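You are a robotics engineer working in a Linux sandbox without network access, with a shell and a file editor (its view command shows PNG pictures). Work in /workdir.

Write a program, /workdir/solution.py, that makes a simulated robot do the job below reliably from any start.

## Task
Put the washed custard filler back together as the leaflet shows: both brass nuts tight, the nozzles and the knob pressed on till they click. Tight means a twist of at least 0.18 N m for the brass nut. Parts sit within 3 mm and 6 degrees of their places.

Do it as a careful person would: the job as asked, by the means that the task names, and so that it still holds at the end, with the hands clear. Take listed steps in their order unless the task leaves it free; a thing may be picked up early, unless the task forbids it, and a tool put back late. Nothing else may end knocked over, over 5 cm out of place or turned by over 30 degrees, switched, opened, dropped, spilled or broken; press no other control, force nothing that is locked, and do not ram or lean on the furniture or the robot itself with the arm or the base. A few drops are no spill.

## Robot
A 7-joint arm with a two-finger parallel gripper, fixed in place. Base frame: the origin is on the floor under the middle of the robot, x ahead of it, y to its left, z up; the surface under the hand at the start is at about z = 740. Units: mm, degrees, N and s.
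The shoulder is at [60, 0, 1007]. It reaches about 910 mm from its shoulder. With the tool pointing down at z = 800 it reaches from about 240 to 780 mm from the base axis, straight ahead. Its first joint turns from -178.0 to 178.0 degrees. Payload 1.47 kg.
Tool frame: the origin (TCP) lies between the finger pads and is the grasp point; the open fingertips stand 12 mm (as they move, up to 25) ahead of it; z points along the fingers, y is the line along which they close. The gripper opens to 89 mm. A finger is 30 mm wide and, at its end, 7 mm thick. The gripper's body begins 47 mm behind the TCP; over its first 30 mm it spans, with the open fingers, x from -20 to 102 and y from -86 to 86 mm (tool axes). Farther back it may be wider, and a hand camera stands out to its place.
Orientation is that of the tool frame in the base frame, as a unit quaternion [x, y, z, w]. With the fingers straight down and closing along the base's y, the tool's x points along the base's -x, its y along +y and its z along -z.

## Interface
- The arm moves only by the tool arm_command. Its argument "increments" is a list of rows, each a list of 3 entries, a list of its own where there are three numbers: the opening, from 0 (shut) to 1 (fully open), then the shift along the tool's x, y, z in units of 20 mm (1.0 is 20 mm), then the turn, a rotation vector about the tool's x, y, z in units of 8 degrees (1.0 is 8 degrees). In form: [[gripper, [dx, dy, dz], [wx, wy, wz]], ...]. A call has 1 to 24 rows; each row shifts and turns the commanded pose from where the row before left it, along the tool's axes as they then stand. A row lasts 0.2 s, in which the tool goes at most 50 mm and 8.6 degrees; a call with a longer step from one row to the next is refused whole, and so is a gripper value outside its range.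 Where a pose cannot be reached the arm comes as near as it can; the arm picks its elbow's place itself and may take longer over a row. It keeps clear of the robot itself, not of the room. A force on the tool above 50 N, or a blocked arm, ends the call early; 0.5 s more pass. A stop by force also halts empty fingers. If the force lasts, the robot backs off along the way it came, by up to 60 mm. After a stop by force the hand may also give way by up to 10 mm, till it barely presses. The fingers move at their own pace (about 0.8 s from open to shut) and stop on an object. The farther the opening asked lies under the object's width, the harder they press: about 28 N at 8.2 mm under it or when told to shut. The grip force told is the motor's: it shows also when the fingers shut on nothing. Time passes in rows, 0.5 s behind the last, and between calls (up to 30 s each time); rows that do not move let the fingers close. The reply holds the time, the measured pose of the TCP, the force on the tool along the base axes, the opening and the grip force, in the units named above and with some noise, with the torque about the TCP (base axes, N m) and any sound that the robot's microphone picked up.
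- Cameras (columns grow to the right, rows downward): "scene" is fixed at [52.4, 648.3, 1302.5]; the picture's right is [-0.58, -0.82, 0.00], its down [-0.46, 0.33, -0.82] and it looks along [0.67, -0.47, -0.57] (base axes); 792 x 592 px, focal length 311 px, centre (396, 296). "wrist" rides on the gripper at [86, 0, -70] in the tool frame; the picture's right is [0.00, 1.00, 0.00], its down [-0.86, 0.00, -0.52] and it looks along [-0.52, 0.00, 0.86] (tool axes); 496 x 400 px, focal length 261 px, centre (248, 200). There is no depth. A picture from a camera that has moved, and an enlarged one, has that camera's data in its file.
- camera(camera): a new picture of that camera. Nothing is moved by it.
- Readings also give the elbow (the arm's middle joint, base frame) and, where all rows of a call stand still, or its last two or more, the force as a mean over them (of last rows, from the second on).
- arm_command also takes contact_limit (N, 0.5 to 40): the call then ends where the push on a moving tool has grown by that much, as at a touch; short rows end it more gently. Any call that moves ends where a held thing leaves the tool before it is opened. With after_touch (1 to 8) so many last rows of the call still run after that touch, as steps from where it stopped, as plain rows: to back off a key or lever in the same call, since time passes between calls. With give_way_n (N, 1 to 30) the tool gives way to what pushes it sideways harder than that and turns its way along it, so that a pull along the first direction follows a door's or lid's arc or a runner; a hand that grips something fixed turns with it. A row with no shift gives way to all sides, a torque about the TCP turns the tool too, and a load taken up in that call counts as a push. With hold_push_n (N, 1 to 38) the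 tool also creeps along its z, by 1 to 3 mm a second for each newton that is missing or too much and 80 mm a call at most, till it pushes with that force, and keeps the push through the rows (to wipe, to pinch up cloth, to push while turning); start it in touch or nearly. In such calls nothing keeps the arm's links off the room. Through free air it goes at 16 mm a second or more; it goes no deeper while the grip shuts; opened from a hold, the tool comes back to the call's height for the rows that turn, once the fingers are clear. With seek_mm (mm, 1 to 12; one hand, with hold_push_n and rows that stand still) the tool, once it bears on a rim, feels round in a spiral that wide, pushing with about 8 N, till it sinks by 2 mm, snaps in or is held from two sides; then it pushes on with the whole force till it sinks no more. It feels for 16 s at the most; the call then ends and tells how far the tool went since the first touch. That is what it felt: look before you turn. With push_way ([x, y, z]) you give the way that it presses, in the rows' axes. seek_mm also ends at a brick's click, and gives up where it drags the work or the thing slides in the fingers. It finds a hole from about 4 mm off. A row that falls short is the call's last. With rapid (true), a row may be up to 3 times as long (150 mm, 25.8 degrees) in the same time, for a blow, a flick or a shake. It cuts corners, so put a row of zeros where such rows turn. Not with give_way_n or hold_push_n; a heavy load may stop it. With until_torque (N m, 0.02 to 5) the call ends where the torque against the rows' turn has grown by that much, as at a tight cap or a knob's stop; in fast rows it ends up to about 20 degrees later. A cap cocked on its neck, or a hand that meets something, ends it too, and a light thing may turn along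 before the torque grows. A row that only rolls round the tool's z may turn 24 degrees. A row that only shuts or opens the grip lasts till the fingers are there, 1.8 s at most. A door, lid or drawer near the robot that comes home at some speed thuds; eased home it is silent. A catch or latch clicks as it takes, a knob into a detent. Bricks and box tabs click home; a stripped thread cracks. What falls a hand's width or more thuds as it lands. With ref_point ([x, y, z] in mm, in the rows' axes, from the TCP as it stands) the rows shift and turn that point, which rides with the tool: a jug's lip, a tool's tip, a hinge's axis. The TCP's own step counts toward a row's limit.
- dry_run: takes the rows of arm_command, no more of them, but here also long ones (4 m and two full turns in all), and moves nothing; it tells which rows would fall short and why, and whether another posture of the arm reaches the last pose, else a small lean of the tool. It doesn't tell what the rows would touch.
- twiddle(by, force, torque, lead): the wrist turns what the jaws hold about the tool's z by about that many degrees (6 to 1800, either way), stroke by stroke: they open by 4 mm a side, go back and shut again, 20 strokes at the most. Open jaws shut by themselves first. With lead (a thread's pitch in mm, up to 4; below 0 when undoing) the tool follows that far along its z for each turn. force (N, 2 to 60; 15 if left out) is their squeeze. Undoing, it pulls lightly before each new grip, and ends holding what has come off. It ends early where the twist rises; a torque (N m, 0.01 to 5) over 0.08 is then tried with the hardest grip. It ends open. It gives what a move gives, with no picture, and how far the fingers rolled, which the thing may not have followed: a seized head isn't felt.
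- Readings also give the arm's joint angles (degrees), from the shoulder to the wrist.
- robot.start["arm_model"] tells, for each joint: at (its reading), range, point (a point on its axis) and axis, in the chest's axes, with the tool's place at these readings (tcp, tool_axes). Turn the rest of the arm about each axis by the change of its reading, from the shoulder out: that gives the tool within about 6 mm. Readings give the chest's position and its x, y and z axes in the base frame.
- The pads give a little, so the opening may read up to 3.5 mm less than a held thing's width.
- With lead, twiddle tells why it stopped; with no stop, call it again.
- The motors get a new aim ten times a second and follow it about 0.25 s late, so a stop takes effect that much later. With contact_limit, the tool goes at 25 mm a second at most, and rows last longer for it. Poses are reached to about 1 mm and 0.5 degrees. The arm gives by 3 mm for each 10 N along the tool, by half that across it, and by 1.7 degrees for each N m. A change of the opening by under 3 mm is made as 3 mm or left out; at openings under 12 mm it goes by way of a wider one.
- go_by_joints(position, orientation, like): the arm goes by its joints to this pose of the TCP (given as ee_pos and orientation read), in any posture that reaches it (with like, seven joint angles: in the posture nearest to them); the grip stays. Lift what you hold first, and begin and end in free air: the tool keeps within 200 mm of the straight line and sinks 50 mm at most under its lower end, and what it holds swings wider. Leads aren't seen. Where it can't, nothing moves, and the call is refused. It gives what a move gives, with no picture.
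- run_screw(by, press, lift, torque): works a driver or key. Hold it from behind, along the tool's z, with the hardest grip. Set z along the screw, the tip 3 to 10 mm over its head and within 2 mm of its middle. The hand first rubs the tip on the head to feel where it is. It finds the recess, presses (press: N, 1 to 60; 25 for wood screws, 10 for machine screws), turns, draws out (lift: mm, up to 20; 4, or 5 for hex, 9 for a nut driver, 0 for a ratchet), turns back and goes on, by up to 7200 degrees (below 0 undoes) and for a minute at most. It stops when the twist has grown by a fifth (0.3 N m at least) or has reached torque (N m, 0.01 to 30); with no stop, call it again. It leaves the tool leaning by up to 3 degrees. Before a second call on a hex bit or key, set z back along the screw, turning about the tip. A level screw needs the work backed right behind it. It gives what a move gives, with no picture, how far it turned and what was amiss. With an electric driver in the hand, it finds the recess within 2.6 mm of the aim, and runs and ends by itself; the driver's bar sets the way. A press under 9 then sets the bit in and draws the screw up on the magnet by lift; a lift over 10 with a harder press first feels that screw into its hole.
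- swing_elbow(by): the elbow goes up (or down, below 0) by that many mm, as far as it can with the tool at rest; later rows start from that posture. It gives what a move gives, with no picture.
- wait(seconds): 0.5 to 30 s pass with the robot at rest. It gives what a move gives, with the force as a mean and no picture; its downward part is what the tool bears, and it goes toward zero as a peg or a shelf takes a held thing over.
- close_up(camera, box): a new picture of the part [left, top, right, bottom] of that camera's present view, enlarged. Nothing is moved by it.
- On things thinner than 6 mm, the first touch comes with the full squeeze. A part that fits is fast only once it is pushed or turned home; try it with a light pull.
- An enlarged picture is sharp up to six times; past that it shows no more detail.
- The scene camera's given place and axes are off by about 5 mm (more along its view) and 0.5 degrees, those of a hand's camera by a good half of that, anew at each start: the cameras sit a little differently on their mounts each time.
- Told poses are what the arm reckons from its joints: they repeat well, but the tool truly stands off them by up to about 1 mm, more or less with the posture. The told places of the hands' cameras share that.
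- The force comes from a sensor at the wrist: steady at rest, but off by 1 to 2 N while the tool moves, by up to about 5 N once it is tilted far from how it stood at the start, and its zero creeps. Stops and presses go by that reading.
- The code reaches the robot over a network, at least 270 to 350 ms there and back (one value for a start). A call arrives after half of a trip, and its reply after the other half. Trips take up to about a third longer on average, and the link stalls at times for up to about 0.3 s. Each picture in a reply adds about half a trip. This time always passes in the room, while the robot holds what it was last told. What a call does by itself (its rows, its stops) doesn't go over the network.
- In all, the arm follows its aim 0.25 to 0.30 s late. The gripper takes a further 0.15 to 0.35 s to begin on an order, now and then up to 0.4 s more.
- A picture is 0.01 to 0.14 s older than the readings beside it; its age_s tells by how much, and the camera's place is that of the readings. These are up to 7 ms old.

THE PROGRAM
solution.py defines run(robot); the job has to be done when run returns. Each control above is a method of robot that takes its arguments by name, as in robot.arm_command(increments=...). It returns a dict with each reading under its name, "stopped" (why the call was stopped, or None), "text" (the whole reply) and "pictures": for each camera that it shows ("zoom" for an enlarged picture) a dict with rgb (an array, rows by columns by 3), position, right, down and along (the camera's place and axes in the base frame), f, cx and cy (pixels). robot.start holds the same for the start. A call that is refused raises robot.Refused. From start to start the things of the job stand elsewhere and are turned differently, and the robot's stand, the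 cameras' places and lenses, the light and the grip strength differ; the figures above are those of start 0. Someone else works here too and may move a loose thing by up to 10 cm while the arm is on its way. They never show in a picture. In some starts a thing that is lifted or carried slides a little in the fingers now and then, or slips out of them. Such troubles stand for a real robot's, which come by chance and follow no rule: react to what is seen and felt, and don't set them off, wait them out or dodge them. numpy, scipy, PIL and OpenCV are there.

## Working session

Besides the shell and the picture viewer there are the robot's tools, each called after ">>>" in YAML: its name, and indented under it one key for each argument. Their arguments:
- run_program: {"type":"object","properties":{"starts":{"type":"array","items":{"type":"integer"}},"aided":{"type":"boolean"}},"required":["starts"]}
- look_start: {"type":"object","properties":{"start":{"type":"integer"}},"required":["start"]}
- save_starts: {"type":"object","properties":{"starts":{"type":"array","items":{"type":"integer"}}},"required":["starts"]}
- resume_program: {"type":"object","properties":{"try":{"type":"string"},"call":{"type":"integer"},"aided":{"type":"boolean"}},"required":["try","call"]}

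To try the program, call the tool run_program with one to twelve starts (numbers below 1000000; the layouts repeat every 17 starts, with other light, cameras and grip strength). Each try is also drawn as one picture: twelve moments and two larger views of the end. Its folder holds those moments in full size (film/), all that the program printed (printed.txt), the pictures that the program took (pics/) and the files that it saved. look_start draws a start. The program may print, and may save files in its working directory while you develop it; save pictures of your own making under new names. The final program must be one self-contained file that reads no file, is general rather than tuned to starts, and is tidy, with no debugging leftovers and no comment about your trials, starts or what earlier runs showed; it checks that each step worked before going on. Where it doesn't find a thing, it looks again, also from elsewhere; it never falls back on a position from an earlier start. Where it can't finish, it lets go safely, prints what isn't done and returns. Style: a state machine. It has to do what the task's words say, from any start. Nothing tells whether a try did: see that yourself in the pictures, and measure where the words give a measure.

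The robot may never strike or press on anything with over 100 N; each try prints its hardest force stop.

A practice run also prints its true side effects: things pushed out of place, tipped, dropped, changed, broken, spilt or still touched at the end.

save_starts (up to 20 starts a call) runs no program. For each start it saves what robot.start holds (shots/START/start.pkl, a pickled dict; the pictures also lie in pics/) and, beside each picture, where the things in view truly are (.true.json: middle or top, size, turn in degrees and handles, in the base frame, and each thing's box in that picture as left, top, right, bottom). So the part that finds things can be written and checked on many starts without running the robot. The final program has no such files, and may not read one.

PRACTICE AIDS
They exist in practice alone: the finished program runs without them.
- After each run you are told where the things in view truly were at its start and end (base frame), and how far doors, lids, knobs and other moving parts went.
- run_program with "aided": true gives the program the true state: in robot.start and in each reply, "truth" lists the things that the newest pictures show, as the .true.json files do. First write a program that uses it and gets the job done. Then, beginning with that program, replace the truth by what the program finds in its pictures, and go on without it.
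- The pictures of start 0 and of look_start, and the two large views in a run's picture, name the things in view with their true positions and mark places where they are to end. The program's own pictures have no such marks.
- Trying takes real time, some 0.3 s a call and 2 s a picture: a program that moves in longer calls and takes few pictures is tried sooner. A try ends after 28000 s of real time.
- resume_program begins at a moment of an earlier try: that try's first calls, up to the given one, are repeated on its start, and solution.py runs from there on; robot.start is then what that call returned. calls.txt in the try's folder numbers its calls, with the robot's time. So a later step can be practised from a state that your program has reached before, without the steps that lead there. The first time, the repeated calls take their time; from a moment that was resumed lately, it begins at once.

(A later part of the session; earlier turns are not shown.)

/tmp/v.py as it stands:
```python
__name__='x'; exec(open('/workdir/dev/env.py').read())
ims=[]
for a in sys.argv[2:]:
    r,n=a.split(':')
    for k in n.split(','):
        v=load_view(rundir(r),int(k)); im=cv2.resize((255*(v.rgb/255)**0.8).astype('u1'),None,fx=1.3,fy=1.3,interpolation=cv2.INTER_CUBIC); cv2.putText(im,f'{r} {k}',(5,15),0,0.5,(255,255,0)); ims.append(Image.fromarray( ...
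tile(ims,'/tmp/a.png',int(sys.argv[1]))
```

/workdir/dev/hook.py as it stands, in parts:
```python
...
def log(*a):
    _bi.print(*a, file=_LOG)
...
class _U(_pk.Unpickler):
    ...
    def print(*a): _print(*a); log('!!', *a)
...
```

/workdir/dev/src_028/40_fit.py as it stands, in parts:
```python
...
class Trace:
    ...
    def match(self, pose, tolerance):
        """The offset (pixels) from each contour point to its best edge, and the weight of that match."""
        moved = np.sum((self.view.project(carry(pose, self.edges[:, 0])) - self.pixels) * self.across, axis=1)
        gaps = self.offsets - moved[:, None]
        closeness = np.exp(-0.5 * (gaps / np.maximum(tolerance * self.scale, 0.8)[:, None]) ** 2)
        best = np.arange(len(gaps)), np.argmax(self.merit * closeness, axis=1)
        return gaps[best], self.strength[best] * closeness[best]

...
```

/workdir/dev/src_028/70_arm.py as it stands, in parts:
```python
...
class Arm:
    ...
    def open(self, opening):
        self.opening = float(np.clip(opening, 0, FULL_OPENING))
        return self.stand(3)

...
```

>>> run_program:
  starts: [86,89,94,95,96,97,99,92]

```text
start 86: the program ran to its end; ended at 990 s after 592 calls; force stops 0; side effects: fill stand was pushed out of place; picture: runs/029_start86/film.png
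truly, at the start (base frame, mm): custard filler base middle [448.0, 10.0, 809.0], turned -90.0 degrees; wear plate middle [316.0, 381.0, 756.0], turned -88.0 degrees; pump gasket middle [406.0, 383.0, 755.0], turned -88.0 degrees; pump cover middle [515.0, 435.0, 764.0], turned -71.0 degrees; pump housing middle [537.0, 187.0, 752.0], turned -89.0 degrees; lobe rotor middle [302.0, -35.0, 751.0], turned 75.0 degrees; lobe rotor middle [435.0, 205.0, 751.0], turned 151.0 degrees; hopper middle [594.0, -178.0, 800.0], turned -4.0 degrees; follower plate middle [600.0, -337.0, 769.0], turned 21.0 degrees; hopper lid middle [362.0, -346.0, 757.0], turned -88.0 degrees; drip tray middle [353.0, -241.0, 750.0], turned 3.0 degrees; brass nut middle [298.0, 145.0, 747.0], turned -165.0 degrees; filling nozzle middle [375.0, -117.0, 747.0], turned -107.0 degrees; brass nut middle [312.0, 199.0, 747.0], turned -53.0 degrees; filling nozzle middle [468.0, -240.0, 747.0], turned -81.0 degrees; dose knob middle [617.0, -57.0, 749.0], turned 6.0 degrees
truly, at the end (base frame, mm): custard filler base middle [448.0, 10.0, 809.0], turned -90.0 degrees; wear plate middle [453.0, 9.0, 823.0], turned -90.0 degrees; pump gasket middle [452.0, 9.0, 852.0], turned -90.0 degrees; pump cover middle [452.0, 10.0, 866.0], turned -90.0 degrees; pump housing middle [446.0, 9.0, 838.0], turned -90.0 degrees; hopper middle [452.0, 9.0, 922.0], turned -8.0 degrees; hopper lid middle [452.0, 9.0, 992.0], turned -42.0 degrees; drip tray middle [380.0, 8.0, 761.0], turned 90.0 degrees; brass nut middle [452.0, 68.0, 876.0], turned 93.0 degrees; filling nozzle middle [387.0, 39.0, 838.0], turned -90.0 degrees; brass nut middle [452.0, -48.0, 876.0], turned 63.0 degrees; filling nozzle middle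 [388.0, -21.0, 838.0], turned -90.0 degrees; dose knob middle [520.0, -45.0, 830.0], turned -37.0 degrees; hopper stand middle [467.0, -123.0, 749.0], turned 87.0 degrees
dose knob, insert: injected seat drop
drip tray, carry: injected route drop
wear plate, lift: it slipped out of the fingers
wear plate, insert: injected seat drop
lobe rotor, insert: injected seat drop
pump gasket, insert: injected seat drop
brass nut, insert: injected seat drop
brass nut, align: it has shifted
hopper, carry: injected route drop
hopper, lift: it does not sit in the fingers as it should
hopper, align: it has shifted
follower plate, insert: injected seat drop
follower plate, choose: there is no way to grip it
The custard filler is assembled.
left 0 t 990.2 real 1912 cpu 149

start 89: the program ran to its end; ended at 1820 s after 945 calls; force stops 0; side effects: fill rotor1 on the floor; fill lid is still touched; picture: runs/029_start89/film.png
truly, at the start (base frame, mm): custard filler base middle [465.0, 337.0, 809.0], turned -45.0 degrees; wear plate middle [67.0, 517.0, 756.0], turned -49.0 degrees; pump gasket middle [135.0, 576.0, 755.0], turned -49.0 degrees; pump cover middle [230.0, 660.0, 763.0], turned -52.0 degrees; pump housing middle [363.0, 511.0, 752.0], turned -49.0 degrees; lobe rotor middle [304.0, 393.0, 751.0], turned -81.0 degrees; lobe rotor middle [322.0, 261.0, 751.0], turned -131.0 degrees; hopper middle [610.0, 231.0, 805.0], turned -41.0 degrees; follower plate middle [705.0, 42.0, 769.0], turned -128.0 degrees; hopper lid middle [648.0, -106.0, 757.0], turned 17.0 degrees; drip tray middle [552.0, 68.0, 750.0], turned 37.0 degrees; brass nut middle [160.0, 436.0, 747.0], turned -118.0 degrees; filling nozzle middle [461.0, 139.0, 747.0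], turned -35.0 degrees; brass nut middle [213.0, 384.0, 747.0], turned 4.0 degrees; filling nozzle middle [488.0, 90.0, 747.0], turned -49.0 degrees; dose knob middle [404.0, 179.0, 749.0], turned 83.0 degrees
truly, at the end (base frame, mm): custard filler base middle [465.0, 337.0, 809.0], turned -45.0 degrees; wear plate middle [467.0, 339.0, 823.0], turned 135.0 degrees; pump gasket middle [468.0, 340.0, 852.0], turned 135.0 degrees; pump cover middle [468.0, 340.0, 866.0], turned -45.0 degrees; pump housing middle [463.0, 335.0, 838.0], turned -45.0 degrees; hopper middle [468.0, 339.0, 922.0], turned 83.0 degrees; follower plate middle [468.0, 340.0, 940.0], turned -67.0 degrees; hopper lid middle [468.0, 340.0, 1015.0], turned 77.0 degrees; drip tray middle [418.0, 289.0, 761.0], turned -46.0 degrees; brass nut middle [607.0, 333.0, 753.0], turned -56.0 degrees; brass nut middle [508.0, 298.0, 876.0], turned -75.0 degrees; filling nozzle middle [401.0, 315.0, 838.0], turned -45.0 degrees; dose knob middle [554.0, 349.0, 830.0], turned 111.0 degrees; hopper stand middle [645.0, 201.0, 749.0], turned 146.0 degrees; leaflet middle [450.0, 669.0, 873.0], turned -46.0 degrees
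dose knob, pick: it is not where it was
dose knob, carry: injected route drop
drip tray, carry: injected route drop
wear plate, carry: injected route drop
lobe rotor, carry: injected route drop
lobe rotor, approach: it is not where it was
lobe rotor, approach: it is not where it was
lobe rotor, search: it is not to be seen
lobe rotor, search: it is not to be seen
lobe rotor, search: it is not to be seen
lobe rotor, search: it is not to be seen
lobe rotor, search: it is not to be seen
lobe rotor, search: it is not to be seen
pump housing, insert: injected seat drop
pump housing, search: it is not to be seen
brass nut, carry: injected route drop
brass nut, carry: injected route drop
hopper, carry: injected route drop
follower plate, carry: injected route drop
left 1 t 1820.0 real 3903 cpu 1147

start 94: the program ran to its end; ended at 1646 s after 853 calls; force stops 0; side effects: none; picture: runs/029_start94/film.png
truly, at the start (base frame, mm): custard filler base middle [458.0, 340.0, 809.0], turned -48.0 degrees; wear plate middle [82.0, 494.0, 756.0], turned -45.0 degrees; pump gasket middle [145.0, 558.0, 755.0], turned -45.0 degrees; pump cover middle [209.0, 621.0, 765.0], turned -45.0 degrees; pump housing middle [333.0, 483.0, 752.0], turned -41.0 degrees; lobe rotor middle [392.0, 534.0, 751.0], turned -45.0 degrees; lobe rotor middle [302.0, 373.0, 751.0], turned -113.0 degrees; hopper middle [666.0, 105.0, 792.0], turned 10.0 degrees; follower plate middle [771.0, 109.0, 769.0], turned 32.0 degrees; hopper lid middle [647.0, -24.0, 757.0], turned -140.0 degrees; drip tray middle [555.0, 52.0, 750.0], turned 43.0 degrees; brass nut middle [225.0, 320.0, 747.0], turned -162.0 degrees; filling nozzle middle [467.0, 138.0, 747.0], turned -43.0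 degrees; brass nut middle [309.0, 285.0, 747.0], turned -106.0 degrees; filling nozzle middle [508.0, 100.0, 747.0], turned -53.0 degrees; dose knob middle [325.0, 219.0, 749.0], turned 18.0 degrees
truly, at the end (base frame, mm): custard filler base middle [458.0, 340.0, 809.0], turned -48.0 degrees; wear plate middle [461.0, 343.0, 823.0], turned 132.0 degrees; pump gasket middle [462.0, 343.0, 852.0], turned 132.0 degrees; pump cover middle [462.0, 343.0, 866.0], turned -48.0 degrees; pump housing middle [457.0, 339.0, 838.0], turned -48.0 degrees; hopper middle [462.0, 343.0, 922.0], turned 40.0 degrees; hopper lid middle [462.0, 342.0, 993.0], turned -159.0 degrees; drip tray middle [409.0, 294.0, 761.0], turned 132.0 degrees; brass nut middle [422.0, 386.0, 876.0], turned -168.0 degrees; filling nozzle middle [394.0, 322.0, 838.0], turned -48.0 degrees; dose knob middle [549.0, 348.0, 830.0], turned -143.0 degrees; hopper stand middle [667.0, 282.0, 749.0], turned 129.0 degrees
dose knob, insert: injected seat drop
wear plate, insert: injected seat drop
lobe rotor, pick: it is not where it was
lobe rotor, insert: injected seat drop
pump housing, insert: injected seat drop
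pump housing, recover: it does not sit in the fingers as it should
pump housing, recover: it does not sit in the fingers as it should
pump housing, recover: it does not sit in the fingers as it should
pump housing, approach: it is not where it was
pump gasket, carry: injected route drop
pump gasket, search: it is not to be seen
pump cover, carry: injected route drop
filling nozzle, insert: injected seat drop
hopper, insert: injected seat drop
follower plate, insert: injected seat drop
follower plate, choose: there is no way to grip it
follower plate, choose: there is no way to grip it
follower plate, choose: there is no way to grip it
follower plate, choose: there is no way to grip it
follower plate, choose: there is no way to grip it
follower plate, choose: there is no way to grip it
follower plate, choose: there is no way to grip it
follower plate, choose: there is no way to grip it
follower plate, choose: there is no way to grip it
follower plate, choose: there is no way to grip it
Not done: follower plate, hopper lid
hopper lid, carry: injected route drop
hopper lid, pick: the fingers missed it
hopper lid, pick: the fingers missed it
hopper lid, pick: the fingers missed it
hopper lid, lift: it does not sit in the fingers as it should
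The custard filler is assembled.
left 0 t 1645.7 real 2915 cpu 460

start 95: the program ran to its end; ended at 1528 s after 806 calls; force stops 0; side effects: none; picture: runs/029_start95/film.png
truly, at the start (base frame, mm): custard filler base middle [327.0, 370.0, 809.0], turned -49.0 degrees; wear plate middle [-13.0, 563.0, 756.0], turned -50.0 degrees; pump gasket middle [56.0, 621.0, 755.0], turned -50.0 degrees; pump cover middle [59.0, 740.0, 760.0], turned 138.0 degrees; pump housing middle [198.0, 508.0, 752.0], turned -32.0 degrees; lobe rotor middle [128.0, 390.0, 751.0], turned 59.0 degrees; lobe rotor middle [174.0, 323.0, 751.0], turned -45.0 degrees; hopper middle [580.0, 201.0, 800.0], turned 49.0 degrees; follower plate middle [697.0, 110.0, 769.0], turned 97.0 degrees; hopper lid middle [543.0, -7.0, 757.0], turned 140.0 degrees; drip tray middle [478.0, 95.0, 750.0], turned 53.0 degrees; brass nut middle [-75.0, 519.0, 747.0], turned 161.0 degrees; filling nozzle middle [383.0, 204.0, 747.0], turned -55.0 degrees; brass nut middle [301.0, 200.0, 747.0], turned -14.0 degrees; filling nozzle middle [440.0, 180.0, 747.0], turned -58.0 degrees; dose knob middle [509.0, 409.0, 749.0], turned -62.0 degrees
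truly, at the end (base frame, mm): custard filler base middle [327.0, 370.0, 809.0], turned -49.0 degrees; wear plate middle [330.0, 373.0, 823.0], turned -49.0 degrees; pump gasket middle [335.0, 377.0, 879.0], turned -49.0 degrees; pump cover middle [59.0, 740.0, 760.0], turned 138.0 degrees; pump housing middle [326.0, 368.0, 838.0], turned -49.0 degrees; lobe rotor middle [319.0, 386.0, 837.0], turned 41.0 degrees; lobe rotor middle [341.0, 360.0, 837.0], turned -4.0 degrees; hopper middle [580.0, 201.0, 800.0], turned 49.0 degrees; follower plate middle [697.0, 110.0, 769.0], turned 97.0 degrees; hopper lid middle [543.0, -7.0, 757.0], turned 140.0 degrees; drip tray middle [276.0, 326.0, 761.0], turned -49.0 degrees; brass nut middle [-75.0, 519.0, 747.0], turned 161.0 degrees; filling nozzle middle [414.0, 205.0, 747.0], turned -87.0 degrees; brass nut middle [301.0, 200.0, 747.0], turned -14.0 degrees; filling nozzle middle [450.0, 170.0, 747.0], turned 16.0 degrees; dose knob middle [418.0, 376.0, 830.0], turned -70.0 degrees
drip tray, carry: injected route drop
drip tray, align: it has shifted
lobe rotor, carry: injected route drop
lobe rotor, search: it is not to be seen
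lobe rotor, lift: it does not sit in the fingers as it should
lobe rotor, recover: it does not sit in the fingers as it should
lobe rotor, carry: injected route drop
pump housing, carry: injected route drop
pump housing, recover: it does not sit in the fingers as it should
pump housing, search: it is not to be seen
pump gasket, insert: injected seat drop
pump gasket, search: it is not to be seen
pump gasket, search: it is not to be seen
pump gasket, search: it is not to be seen
pump gasket, search: it is not to be seen
pump gasket, search: it is not to be seen
pump gasket, search: it is not to be seen
pump gasket, search: it is not to be seen
pump gasket, approach: it is not where it was
pump gasket, search: it is not to be seen
pump gasket, search: it is not to be seen
Not done: pump gasket, pump cover, brass nut, brass nut, filling nozzle, filling nozzle, hopper, follower plate, hopper lid
left 9 t 1527.7 real 3524 cpu 1502

start 96: the program ran to its end; ended at 1412 s after 779 calls; force stops 0; side effects: none; picture: runs/029_start96/film.png
truly, at the start (base frame, mm): custard filler base middle [379.0, 339.0, 809.0], turned -43.0 degrees; wear plate middle [32.0, 522.0, 756.0], turned -40.0 degrees; pump gasket middle [90.0, 591.0, 755.0], turned -40.0 degrees; pump cover middle [73.0, 696.0, 761.0], turned 149.0 degrees; pump housing middle [304.0, 540.0, 752.0], turned -46.0 degrees; lobe rotor middle [187.0, 497.0, 751.0], turned -129.0 degrees; lobe rotor middle [251.0, 201.0, 751.0], turned 63.0 degrees; hopper middle [589.0, 438.0, 800.0], turned -169.0 degrees; follower plate middle [698.0, 103.0, 769.0], turned -82.0 degrees; hopper lid middle [606.0, -7.0, 757.0], turned -46.0 degrees; drip tray middle [500.0, 95.0, 750.0], turned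 32.0 degrees; brass nut middle [265.0, 418.0, 747.0], turned 66.0 degrees; filling nozzle middle [399.0, 159.0, 747.0], turned -67.0 degrees; brass nut middle [240.0, 465.0, 747.0], turned 88.0 degrees; filling nozzle middle [429.0, 118.0, 747.0], turned -45.0 degrees; dose knob middle [133.0, 410.0, 749.0], turned -72.0 degrees
truly, at the end (base frame, mm): custard filler base middle [379.0, 339.0, 809.0], turned -43.0 degrees; wear plate middle [381.0, 343.0, 823.0], turned 137.0 degrees; pump gasket middle [382.0, 342.0, 852.0], turned -43.0 degrees; pump cover middle [382.0, 342.0, 866.0], turned 137.0 degrees; pump housing middle [378.0, 338.0, 838.0], turned -43.0 degrees; hopper middle [382.0, 343.0, 922.0], turned 178.0 degrees; hopper lid middle [381.0, 343.0, 992.0], turned 0.0 degrees; drip tray middle [335.0, 291.0, 764.0], turned -43.0 degrees; brass nut middle [424.0, 303.0, 876.0], turned -13.0 degrees; brass nut middle [319.0, 422.0, 753.0], turned -45.0 degrees; filling nozzle middle [316.0, 314.0, 837.0], turned -41.0 degrees; dose knob middle [468.0, 354.0, 830.0], turned -91.0 degrees; hopper stand middle [549.0, 245.0, 749.0], turned 135.0 degrees
lobe rotor, insert: injected seat drop
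lobe rotor, carry: injected route drop
lobe rotor, lift: it does not sit in the fingers as it should
pump gasket, carry: injected route drop
pump gasket, search: it is not to be seen
pump cover, carry: injected route drop
brass nut, insert: injected seat drop
brass nut, approach: it is not where it was
brass nut, choose: there is no way to grip it
filling nozzle, insert: injected seat drop
filling nozzle, pick: it is not where it was
filling nozzle, pick: it is not where it was
filling nozzle, pick: it is not where it was
filling nozzle, pick: it is not where it was
filling nozzle, pick: it is not where it was
filling nozzle, pick: it is not where it was
filling nozzle, insert: injected seat drop
The custard filler is assembled.
left 0 t 1411.9 real 2790 cpu 437

start 97: the program ran to its end; ended at 857 s after 385 calls; force stops 0; side effects: none; picture: runs/029_start97/film.png
truly, at the start (base frame, mm): custard filler base middle [354.0, 379.0, 809.0], turned -40.0 degrees; wear plate middle [-54.0, 555.0, 756.0], turned -50.0 degrees; pump gasket middle [15.0, 613.0, 755.0], turned -50.0 degrees; pump cover middle [27.0, 742.0, 760.0], turned -37.0 degrees; pump housing middle [234.0, 546.0, 752.0], turned -29.0 degrees; lobe rotor middle [78.0, 495.0, 751.0], turned -117.0 degrees; lobe rotor middle [177.0, 445.0, 751.0], turned 128.0 degrees; hopper middle [561.0, 307.0, 805.0], turned -41.0 degrees; follower plate middle [624.0, 114.0, 769.0], turned 12.0 degrees; hopper lid middle [503.0, -1.0, 757.0], turned 63.0 degrees; drip tray middle [467.0, 129.0, 750.0], turned 48.0 degrees; brass nut middle [210.0, 279.0, 747.0], turned -9.0 degrees; filling nozzle middle [341.0, 177.0, 747.0], turned -55.0 degrees; brass nut middle [130.0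, 400.0, 747.0], turned 109.0 degrees; filling nozzle middle [372.0, 132.0, 747.0], turned -39.0 degrees; dose knob middle [456.0, 230.0, 749.0], turned 160.0 degrees
truly, at the end (base frame, mm): custard filler base middle [354.0, 378.0, 809.0], turned -40.0 degrees; wear plate middle [358.0, 381.0, 823.0], turned -40.0 degrees; pump gasket middle [15.0, 613.0, 755.0], turned -50.0 degrees; pump cover middle [27.0, 742.0, 760.0], turned -37.0 degrees; pump housing middle [353.0, 377.0, 867.0], turned -40.0 degrees; lobe rotor middle [385.0, 345.0, 842.0], turned 65.0 degrees; lobe rotor middle [370.0, 371.0, 837.0], turned 5.0 degrees; hopper middle [561.0, 307.0, 805.0], turned -41.0 degrees; follower plate middle [624.0, 114.0, 769.0], turned 12.0 degrees; hopper lid middle [503.0, -1.0, 757.0], turned 63.0 degrees; drip tray middle [312.0, 326.0, 761.0], turned 140.0 degrees; brass nut middle [210.0, 279.0, 747.0], turned -9.0 degrees; filling nozzle middle [341.0, 177.0, 747.0], turned -55.0 degrees; brass nut middle [130.0, 400.0, 747.0], turned 109.0 degrees; filling nozzle middle [372.0, 132.0, 747.0], turned -39.0 degrees; dose knob middle [443.0, 399.0, 830.0], turned -140.0 degrees
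dose knob, insert: injected seat drop
wear plate, insert: injected seat drop
lobe rotor, insert: injected seat drop
lobe rotor, insert: injected seat drop
lobe rotor, insert: it does not go onto its seat
pump housing, insert: it does not go onto its seat
pump housing, insert: it does not go onto its seat
pump housing, insert: it does not go onto its seat
pump housing, insert: it does not go onto its seat
pump housing, insert: it does not go onto its seat
pump housing, insert: it does not go onto its seat
pump housing, insert: it does not go onto its seat
pump housing, insert: it does not go onto its seat
pump housing, insert: it does not go onto its seat
pump housing, insert: it does not go onto its seat
pump housing, insert: it does not go onto its seat
Not done: pump housing, pump gasket, pump cover, brass nut, brass nut, filling nozzle, filling nozzle, hopper, follower plate, hopper lid
left 10 t 856.6 real 2059 cpu 78

start 99: the program ran to its end; ended at 815 s after 482 calls; force stops 0; side effects: none; picture: runs/029_start99/film.png
truly, at the start (base frame, mm): custard filler base middle [489.0, 54.0, 809.0], turned -93.0 degrees; wear plate middle [401.0, 455.0, 756.0], turned -85.0 degrees; pump gasket middle [491.0, 462.0, 755.0], turned -85.0 degrees; pump cover middle [561.0, 540.0, 761.0], turned 124.0 degrees; pump housing middle [534.0, 262.0, 752.0], turned -90.0 degrees; lobe rotor middle [425.0, 323.0, 751.0], turned -163.0 degrees; lobe rotor middle [435.0, 244.0, 751.0], turned 132.0 degrees; hopper middle [670.0, 7.0, 805.0], turned -94.0 degrees; follower plate middle [606.0, -203.0, 769.0], turned -64.0 degrees; hopper lid middle [422.0, -320.0, 757.0], turned 48.0 degrees; drip tray middle [374.0, -188.0, 750.0], turned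 -5.0 degrees; brass nut middle [343.0, 319.0, 747.0], turned 88.0 degrees; filling nozzle middle [381.0, -65.0, 747.0], turned -90.0 degrees; brass nut middle [606.0, 230.0, 747.0], turned -83.0 degrees; filling nozzle middle [485.0, -208.0, 747.0], turned -90.0 degrees; dose knob middle [346.0, 76.0, 749.0], turned -64.0 degrees
truly, at the end (base frame, mm): custard filler base middle [489.0, 54.0, 809.0], turned -93.0 degrees; wear plate middle [493.0, 53.0, 823.0], turned -93.0 degrees; pump gasket middle [493.0, 54.0, 852.0], turned -93.0 degrees; pump cover middle [493.0, 54.0, 866.0], turned 87.0 degrees; pump housing middle [487.0, 54.0, 838.0], turned -93.0 degrees; hopper middle [494.0, 54.0, 922.0], turned -98.0 degrees; hopper lid middle [494.0, 53.0, 992.0], turned 108.0 degrees; drip tray middle [421.0, 56.0, 761.0], turned 87.0 degrees; brass nut middle [496.0, 111.0, 876.0], turned 57.0 degrees; filling nozzle middle [430.0, 87.0, 838.0], turned -93.0 degrees; filling nozzle middle [427.0, 27.0, 838.0], turned -93.0 degrees; dose knob middle [558.0, -5.0, 830.0], turned -122.0 degrees; hopper stand middle [670.0, 7.0, 750.0], turned 86.0 degrees
dose knob, insert: injected seat drop
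lobe rotor, pick: it is not where it was
pump housing, carry: injected route drop
pump gasket, insert: injected seat drop
pump cover, carry: injected route drop
brass nut, carry: injected route drop
The custard filler is assembled.
left 0 t 814.6 real 1638 cpu 110

start 92: the program ran to its end; ended at 861 s after 450 calls; force stops 0; side effects: none; picture: runs/029_start92/film.png
truly, at the start (base frame, mm): custard filler base middle [500.0, 322.0, 809.0], turned -46.0 degrees; wear plate middle [187.0, 502.0, 756.0], turned -41.0 degrees; pump gasket middle [247.0, 570.0, 755.0], turned -41.0 degrees; pump cover middle [306.0, 637.0, 765.0], turned -41.0 degrees; pump housing middle [405.0, 492.0, 752.0], turned -45.0 degrees; lobe rotor middle [279.0, 327.0, 751.0], turned 88.0 degrees; lobe rotor middle [376.0, 383.0, 751.0], turned 135.0 degrees; hopper middle [768.0, 322.0, 800.0], turned -152.0 degrees; follower plate middle [852.0, 192.0, 769.0], turned -179.0 degrees; hopper lid middle [719.0, -24.0, 757.0], turned 117.0 degrees; drip tray middle [661.0, 104.0, 750.0], turned 46.0 degrees; brass nut middle [440.0, 557.0, 747.0], turned 94.0 degrees; filling nozzle middle [521.0, 161.0, 747.0], turned -45.0 degrees; brass nut middle [224.0, 376.0, 747.0], turned -24.0 degrees; filling nozzle middle [612.0, 182.0, 747.0], turned -55.0 degrees; dose knob middle [415.0, 217.0, 749.0], turned 121.0 degrees
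truly, at the end (base frame, mm): custard filler base middle [500.0, 322.0, 809.0], turned -46.0 degrees; wear plate middle [504.0, 337.0, 849.0], turned 136.0 degrees; pump gasket middle [247.0, 570.0, 755.0], turned -41.0 degrees; pump cover middle [306.0, 637.0, 765.0], turned -41.0 degrees; pump housing middle [405.0, 492.0, 752.0], turned -45.0 degrees; lobe rotor middle [279.0, 327.0, 751.0], turned 88.0 degrees; lobe rotor middle [376.0, 383.0, 751.0], turned 135.0 degrees; hopper middle [768.0, 322.0, 800.0], turned -152.0 degrees; follower plate middle [852.0, 192.0, 769.0], turned -179.0 degrees; hopper lid middle [719.0, -24.0, 757.0], turned 117.0 degrees; drip tray middle [453.0, 275.0, 761.0], turned -46.0 degrees; brass nut middle [440.0, 557.0, 747.0], turned 94.0 degrees; filling nozzle middle [521.0, 161.0, 747.0], turned -45.0 degrees; brass nut middle [224.0, 376.0, 747.0], turned -24.0 degrees; filling nozzle middle [612.0, 182.0, 747.0], turned -55.0 degrees; dose knob middle [590.0, 333.0, 830.0], turned 128.0 degrees
dose knob, carry: injected route drop
drip tray, carry: injected route drop
drip tray, pick: it is not where it was
wear plate, insert: injected seat drop
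wear plate, pick: the fingers missed it
wear plate, approach: it is not where it was
wear plate, pick: the fingers missed it
wear plate, search: it is not to be seen
wear plate, approach: it is not where it was
wear plate, approach: it is not where it was
wear plate, search: it is not to be seen
wear plate, search: it is not to be seen
wear plate, approach: it is not where it was
wear plate, approach: it is not where it was
Not done: wear plate, lobe rotor, lobe rotor, pump housing, pump gasket, pump cover, brass nut, brass nut, filling nozzle, filling nozzle, hopper, follower plate, hopper lid
left 13 t 861.3 real 1552 cpu 411
```

```bash
cd /workdir && cat > sq.py <<'E'
import sys,re,glob
r,steps=sys.argv[1],[int(x) for x in sys.argv[2].split(',')]
on=False; out=[]; best=None
def flush():
    global best
    if best: out.append('[%s %.2f n%s @%s]'%best[1:]); best=None
for l in open(glob.glob(f'/workdir/runs/{r}*')[0]+'/log.txt'):
    m=re.match(r'== (\w+) step (\d+) (.*?) call (\d+)',l)
    if m:
        flush(); on=int(m.group(2)) in steps; kind=m.group(3).split()
        if on: out.append(f'{m.group(1)}#{m.group(4)}')
    elif on and (l.startswith('!!') or 'INJ' in l): flush(); out.append(l.strip().split(': ',1)[-1][:50]+'\n')
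    elif on:
        m=re.match(r'\s+fit (\w+) v\[(.*?)\] score ([\d.]+) n(\d+) at \[(.*?)\]',l)
        if m and any(k in kind for k in m.group(1).lower().split('_')[:1]):
            s=float(m.group(3))
            if not best or s>best[0]: best=(s,'v'+m.group(2).replace(' ',''),s,m.group(4),','.join(str(round(float(x))) for x in m.group(5).split()))
flush(); print(' '.join(out))
E
python3 sq.py 029_start97 3,4; echo; python3 sq.py 029_start96 8,9; echo; python3 sq.py 029_start89 8,9
```

```text
choose#160 approach#160 [v163 0.86 n273 @178,445,750] pick#164 [v165 0.72 n254 @178,445,750] lift#167 [v169 0.75 n144 @178,444,790] carry#169 align#171 [v172 0.72 n145 @345,391,874] insert#174 INJECTED seat drop lobe rotor
 injected seat drop
 recover#177 search#180 [v184,188 0.72 n482 @345,392,837] choose#188 approach#188 [v191 0.87 n229 @345,392,836] pick#192 [v193 0.72 n214 @345,391,837] align#195 [v196 0.65 n134 @345,391,836] insert#198 release#198 verify#200 [v201 0.89 n218 @344,393,836] next_step#201 choose#201 approach#201 [v204 0.85 n273 @78,495,751] pick#205 [v206 0.80 n255 @79,495,751] lift#208 [v210 0.73 n145 @80,494,789] carry#210 align#213 [v214 0.76 n145 @372,371,875] insert#216 INJECTED seat drop lobe rotor
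 injected seat drop
 recover#219 search#222 [v226,230 0.73 n314 @345,393,838] choose#230 approach#230 [v233 0.94 n19 @344,394,837] pick#234 [v235 0.76 n46 @345,394,838] lift#237 [v239 0.72 n147 @345,392,876] carry#239 align#241 [v242 0.73 n147 @371,371,874] insert#244 it does not go onto its seat
 recover#246 [v249 0.79 n147 @373,373,882] carry#249 align#251 [v252 0.74 n148 @371,371,874] insert#254 release#258 verify#260 [v261 0.78 n218 @371,371,836] next_step#261

choose#384 approach#384 [v387 0.70 n182 @238,464,746] pick#388 [v389 0.64 n172 @239,465,748] lift#391 [v393 0.74 n112 @237,464,787] carry#393 align#395 [v396 0.72 n111 @337,381,903] insert#398 INJECTED seat drop brass nut
 injected seat drop
 recover#401 search#404 [v408,412 0.87 n144 @264,418,748] choose#412 approach#412 [v416 0.77 n16 @264,418,749] pick#417 [v418 0.64 n44 @264,418,748] lift#420 [v422 0.69 n112 @265,417,787] carry#422 align#424 [v425 0.73 n112 @337,381,903] insert#427 screw#428 next_step#430 choose#430 approach#430 [v433 0.02 n172 @265,419,748] it is not where it was
 recover#433 search#436 [v440,444 0.58 n255 @319,423,754] choose#444 there is no way to grip it
 recover#444 search#447 [v451,455 0.90 n43 @336,380,870] choose#455 approach#455 [v458 0.79 n74 @338,381,875] pick#459 [v460 0.78 n122 @338,383,878] lift#462 [v464 0.75 n119 @337,383,915] carry#464 align#466 [v467 0.78 n118 @423,303,904] insert#469 screw#471 next_step#473

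choose#690 approach#690 [v693 0.77 n181 @160,435,748] pick#694 [v695 0.74 n172 @159,435,747] lift#697 [v699 0.77 n112 @159,434,786] carry#699 INJECTED route drop brass nut 8 13 from seat 82
 injected route drop
 recover#704 search#707 [v711,715 0.68 n378 @363,404,747] choose#715 approach#715 [v718 0.78 n182 @213,384,748] pick#719 [v720 0.71 n175 @213,383,747] lift#722 [v724 0.79 n112 @212,382,787] carry#724 align#726 [v727 0.78 n112 @426,380,902] insert#729 screw#730 next_step#732 choose#732 approach#732 [v735 0.73 n177 @364,404,746] pick#736 [v737 0.64 n173 @364,405,748] lift#739 [v741 0.78 n113 @366,403,787] carry#741 INJECTED route drop brass nut 19 21 from seat 0
 injected route drop
 recover#746 search#749 [v752,756 0.74 n246 @426,380,876] choose#757 approach#757 [v760 0.82 n128 @426,381,878] pick#761 [v762 0.78 n126 @426,380,877] lift#764 [v766 0.74 n113 @426,380,914] carry#766 align#768 [v769 0.75 n113 @508,298,903] insert#771 screw#774 next_step#776
```

```bash
cd /workdir && python3 sq.py 029_start94 5,13,14 | cut -c1-600; echo; python3 sq.py 029_start86 12,13; echo; python3 sq.py 029_start92 2 | head -8; echo; python3 sq.py 029_start95 6 | head -5; echo; python3 sq.py 029_start96 10
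```

```text
choose#257 approach#257 [v261 0.75 n586 @333,482,753] pick#262 [v263 0.77 n547 @333,482,753] lift#265 [v267 0.82 n466 @333,481,792] carry#267 align#269 [v270 0.78 n466 @456,336,909] insert#272 INJECTED seat drop pump housing
 injected seat drop
 recover#275 [v278 0.20 n300 @453,338,923] it does not sit in the fingers as it should
 recover#279 [v282 0.24 n306 @451,340,940] it does not sit in the fingers as it should
 recover#283 [v286 0.23 n272 @452,339,961] it does not sit in the fingers as it should
 recover#287 set_down#289 choose#294 approach#294 [v297 0.10 n576 @310,448,744] it is not where it was
 recover#297 search#300 [v303,306 0.69 n1211 @278,460,753] choose#306 approach#306 [v309 0.76 n558 @278,460,753] pick#310 [v311 0.77 n513 @278,460,753] lift#313 [v315 0.78 n427 @279,460,794] carry#315 align#317 [v318 0.72 n423 @455,337,909] insert#320 release#322 verify#324 [v325 0.75 n494 @456,337,839] next_step#325 choose#611 approach#611 [v617 0.84 n230 @770,107,771] pick#618 [v619 0.78 n219 @770,108,771] lift#621 [v623 0.79 n184 @771,106,812] carry#623 align#625 [v626 0.79 n184 @461,340,1031] insert#629 INJECTED seat drop follower plate
 injected seat drop
 recover#632 search#635 [v638,641 0.84 n361 @462,341,956] choose#641 there is no way to grip it
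 recover#641 search#644 [v647,650 0.67 n348 @462,341,956] choose#650 there is no way to grip it
 recover#650 search#653 [v656,659 0.69 n358 @462,341,956] choose#659 there is no way to grip it
 recover#659 search#662 [v665,668 0.67 n351 @462,341,955] choose#668 there is no way to grip it
 recover#668 search#671 [v674,677 0.66 n363 @462,341,956] choose#677 there is no way to grip it
 recover#677 search#680 [v683,686 0.68 n314 @462,342,955] choose#686 there is no way to grip it
 recover#686 search#689 [v692,695 0.70 n283 @462,342,955] choose#695 there is no way to grip it
 recover#695 search#698 [v701,704 0.70 n270 @463,341,955] choose#704 there is no way to grip it
 recover#704 search#707 [v710,713 0.75 n236 @462,341,955] choose#713 there is no way to grip it
 recover#713 search#716 [v719,722 0.69 n224 @462,342,955] choose#722 there is no way to grip it
 give_up#722 follower plate, hopper lid
 choose#724 approach#724 [v727 0.83 n269 @647,-25,758] pick#728 [v729 0.76 n241 @646,-25,758] lift#731 [v733 0.75 n218 @647,-25,798] carry#733 INJECTED route drop hopper lid 12 16 from seat 80
 injected route drop
 recover#738 search#741 [v744,747 0.66 n915 @629,180,758] choose#747 approach#747 [v751 0.64 n408 @628,180,759] pick#752 [v753 0.63 n365 @629,181,759] the fingers missed it
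 recover#755 search#758 [v765,768 0.70 n594 @627,172,775] choose#768 approach#768 [v771 0.67 n309 @628,181,759] pick#772 [v773 0.60 n368 @628,181,760] the fingers missed it
 recover#775 search#778 [v781,787 0.69 n590 @626,173,774] choose#787 approach#787 [v790 0.67 n314 @627,182,760] pick#791 [v792 0.61 n368 @627,182,760] the fingers missed it
 recover#794 search#797 [v800,803 0.69 n603 @627,174,775] choose#803 approach#803 [v807 0.63 n398 @626,182,759] pick#808 [v809 0.64 n390 @627,183,760] lift#811 [v813 0.24 n307 @621,187,754] it does not sit in the fingers as it should
 recover#814 [v817 0.59 n333 @621,189,773] carry#818 set_down#818 search#824 [v830,833 0.88 n555 @565,162,758] choose#833 approach#833 [v836 0.82 n273 @565,162,758] pick#837 [v838 0.72 n246 @564,162,757] lift#840 [v842 0.71 n216 @566,162,799] carry#842 align#844 [v847 0.84 n150 @462,341,922] insert#848 release#849 verify#851 [v852 0.84 n270 @462,341,993] next_step#852

choose#462 approach#462 [v465 0.82 n575 @594,-179,801] pick#466 [v467 0.84 n516 @594,-179,800] lift#469 [v471 0.87 n282 @595,-180,841] carry#471 INJECTED route drop hopper 2 12 from seat 171
 injected route drop
 recover#475 search#478 [v481,484 0.62 n854 @602,-242,793] choose#484 approach#484 [v488 0.85 n520 @601,-241,792] pick#489 [v490 0.76 n437 @600,-241,792] lift#492 [v494 0.41 n345 @591,-250,832] it does not sit in the fingers as it should
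 recover#495 [v498 0.42 n332 @591,-251,853] carry#499 align#502 [v503 0.80 n350 @453,18,947] it has shifted
 recover#505 [v508 0.80 n350 @452,18,967] carry#508 align#510 [v511 0.82 n350 @452,8,957] insert#514 release#515 verify#517 [v518 0.84 n401 @453,8,923] next_step#518 choose#518 approach#518 [v524 0.70 n252 @606,-356,771] pick#525 [v526 0.72 n232 @607,-356,770] lift#528 [v530 0.68 n204 @607,-357,811] carry#530 align#532 [v533 0.66 n205 @453,9,1030] insert#536 INJECTED seat drop follower plate
 injected seat drop
 recover#539 search#542 [v545,548 0.70 n365 @453,8,957] choose#548 there is no way to grip it
 recover#548 search#551 [v554,557 0.69 n158 @455,2,886] choose#557 approach#557 [v560 0.64 n159 @454,8,943] pick#561 [v562 0.56 n118 @453,8,941] align#564 [v565 0.50 n79 @454,8,943] insert#569 release#569 verify#571 [v572 0.64 n161 @453,8,942] next_step#572

choose#214 approach#214 [v218 0.86 n350 @188,503,757] pick#219 [v220 0.81 n342 @187,503,757] lift#222 [v224 0.84 n299 @187,503,796] carry#224 align#227 [v228 0.79 n299 @501,325,899] insert#230 INJECTED seat drop wear plate
 injected seat drop
 recover#233 search#236 [v239,242 0.52 n516 @502,555,813] try_seat#242 choose#242 approach#242 [v245 0.54 n286 @511,319,840] pick#246 [v247 0.56 n322 @511,318,836] the fingers missed it
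 recover#249 search#252 [v255,258 0.63 n661 @535,518,760] try_seat#258 choose#258 approach#258 [v261 0.36 n286 @503,324,825] it is not where it was
 recover#261 search#264 [v267,270 0.69 n606 @527,517,776] try_seat#270 choose#270 approach#270 [v273 0.40 n258 @504,324,825] pick#274 [v275 0.67 n52 @503,324,825] the fingers missed it
 recover#277 search#280 [v283,286 0.68 n372 @470,556,808] it is not to be seen
 recover#286 sweep#287 take_stock#323 scour#323 [v308,311 0.81 n371 @730,-158,821] search#323 [v326,329 0.51 n621 @147,530,828] choose#329 approach#329 [v332 0.17 n293 @158,520,817] it is not where it was
 recover#332 search#335 [v338,341 0.38 n707 @141,531,812] choose#341 approach#341 [v344 0.19 n320 @146,529,817] it is not where it was

choose#418 approach#418 [v421 0.73 n458 @56,621,755] pick#422 [v423 0.74 n455 @56,620,754] lift#425 [v427 0.67 n411 @55,619,794] carry#427 align#429 [v430 0.66 n413 @329,372,897] insert#432 INJECTED seat drop pump gasket
 injected seat drop
 recover#435 search#438 [v444,441 0.37 n344 @28,579,756] it is not to be seen
 recover#444 sweep#445 take_stock#481 scour#481 [v472,475 0.69 n514 @383,490,814] search#481 [v484,487 0.43 n753 @553,-110,813] it is not to be seen
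 recover#487 sweep#488 take_stock#525 scour#525 [v501,504 0.65 n822 @353,547,801] search#525 [v531,528 0.62 n227 @0,656,756] it is not to be seen

choose#473 approach#473 [v476 0.73 n301 @429,119,748] pick#478 [v479 0.73 n276 @398,159,748] lift#481 [v483 0.63 n236 @396,160,788] carry#483 align#485 [v486 0.61 n235 @293,292,837] insert#489 INJECTED seat drop filling nozzle
 injected seat drop
 recover#492 search#495 [v499,503 0.63 n484 @300,300,775] choose#503 approach#503 [v506 0.72 n276 @429,119,748] pick#507 [v508 0.65 n276 @428,119,748] lift#510 [v512 0.68 n214 @426,118,788] carry#512 align#514 [v515 0.70 n216 @292,293,839] insert#518 press_on#519 release#521 verify#523 [v524 0.76 n165 @315,317,840] next_step#524
```

```bash
cd /workdir && python3 /tmp/v.py 3 029_start92:239,242,245 029_start95:441,444 029_start94:278,638,641,744
```

```text
(no output)
```

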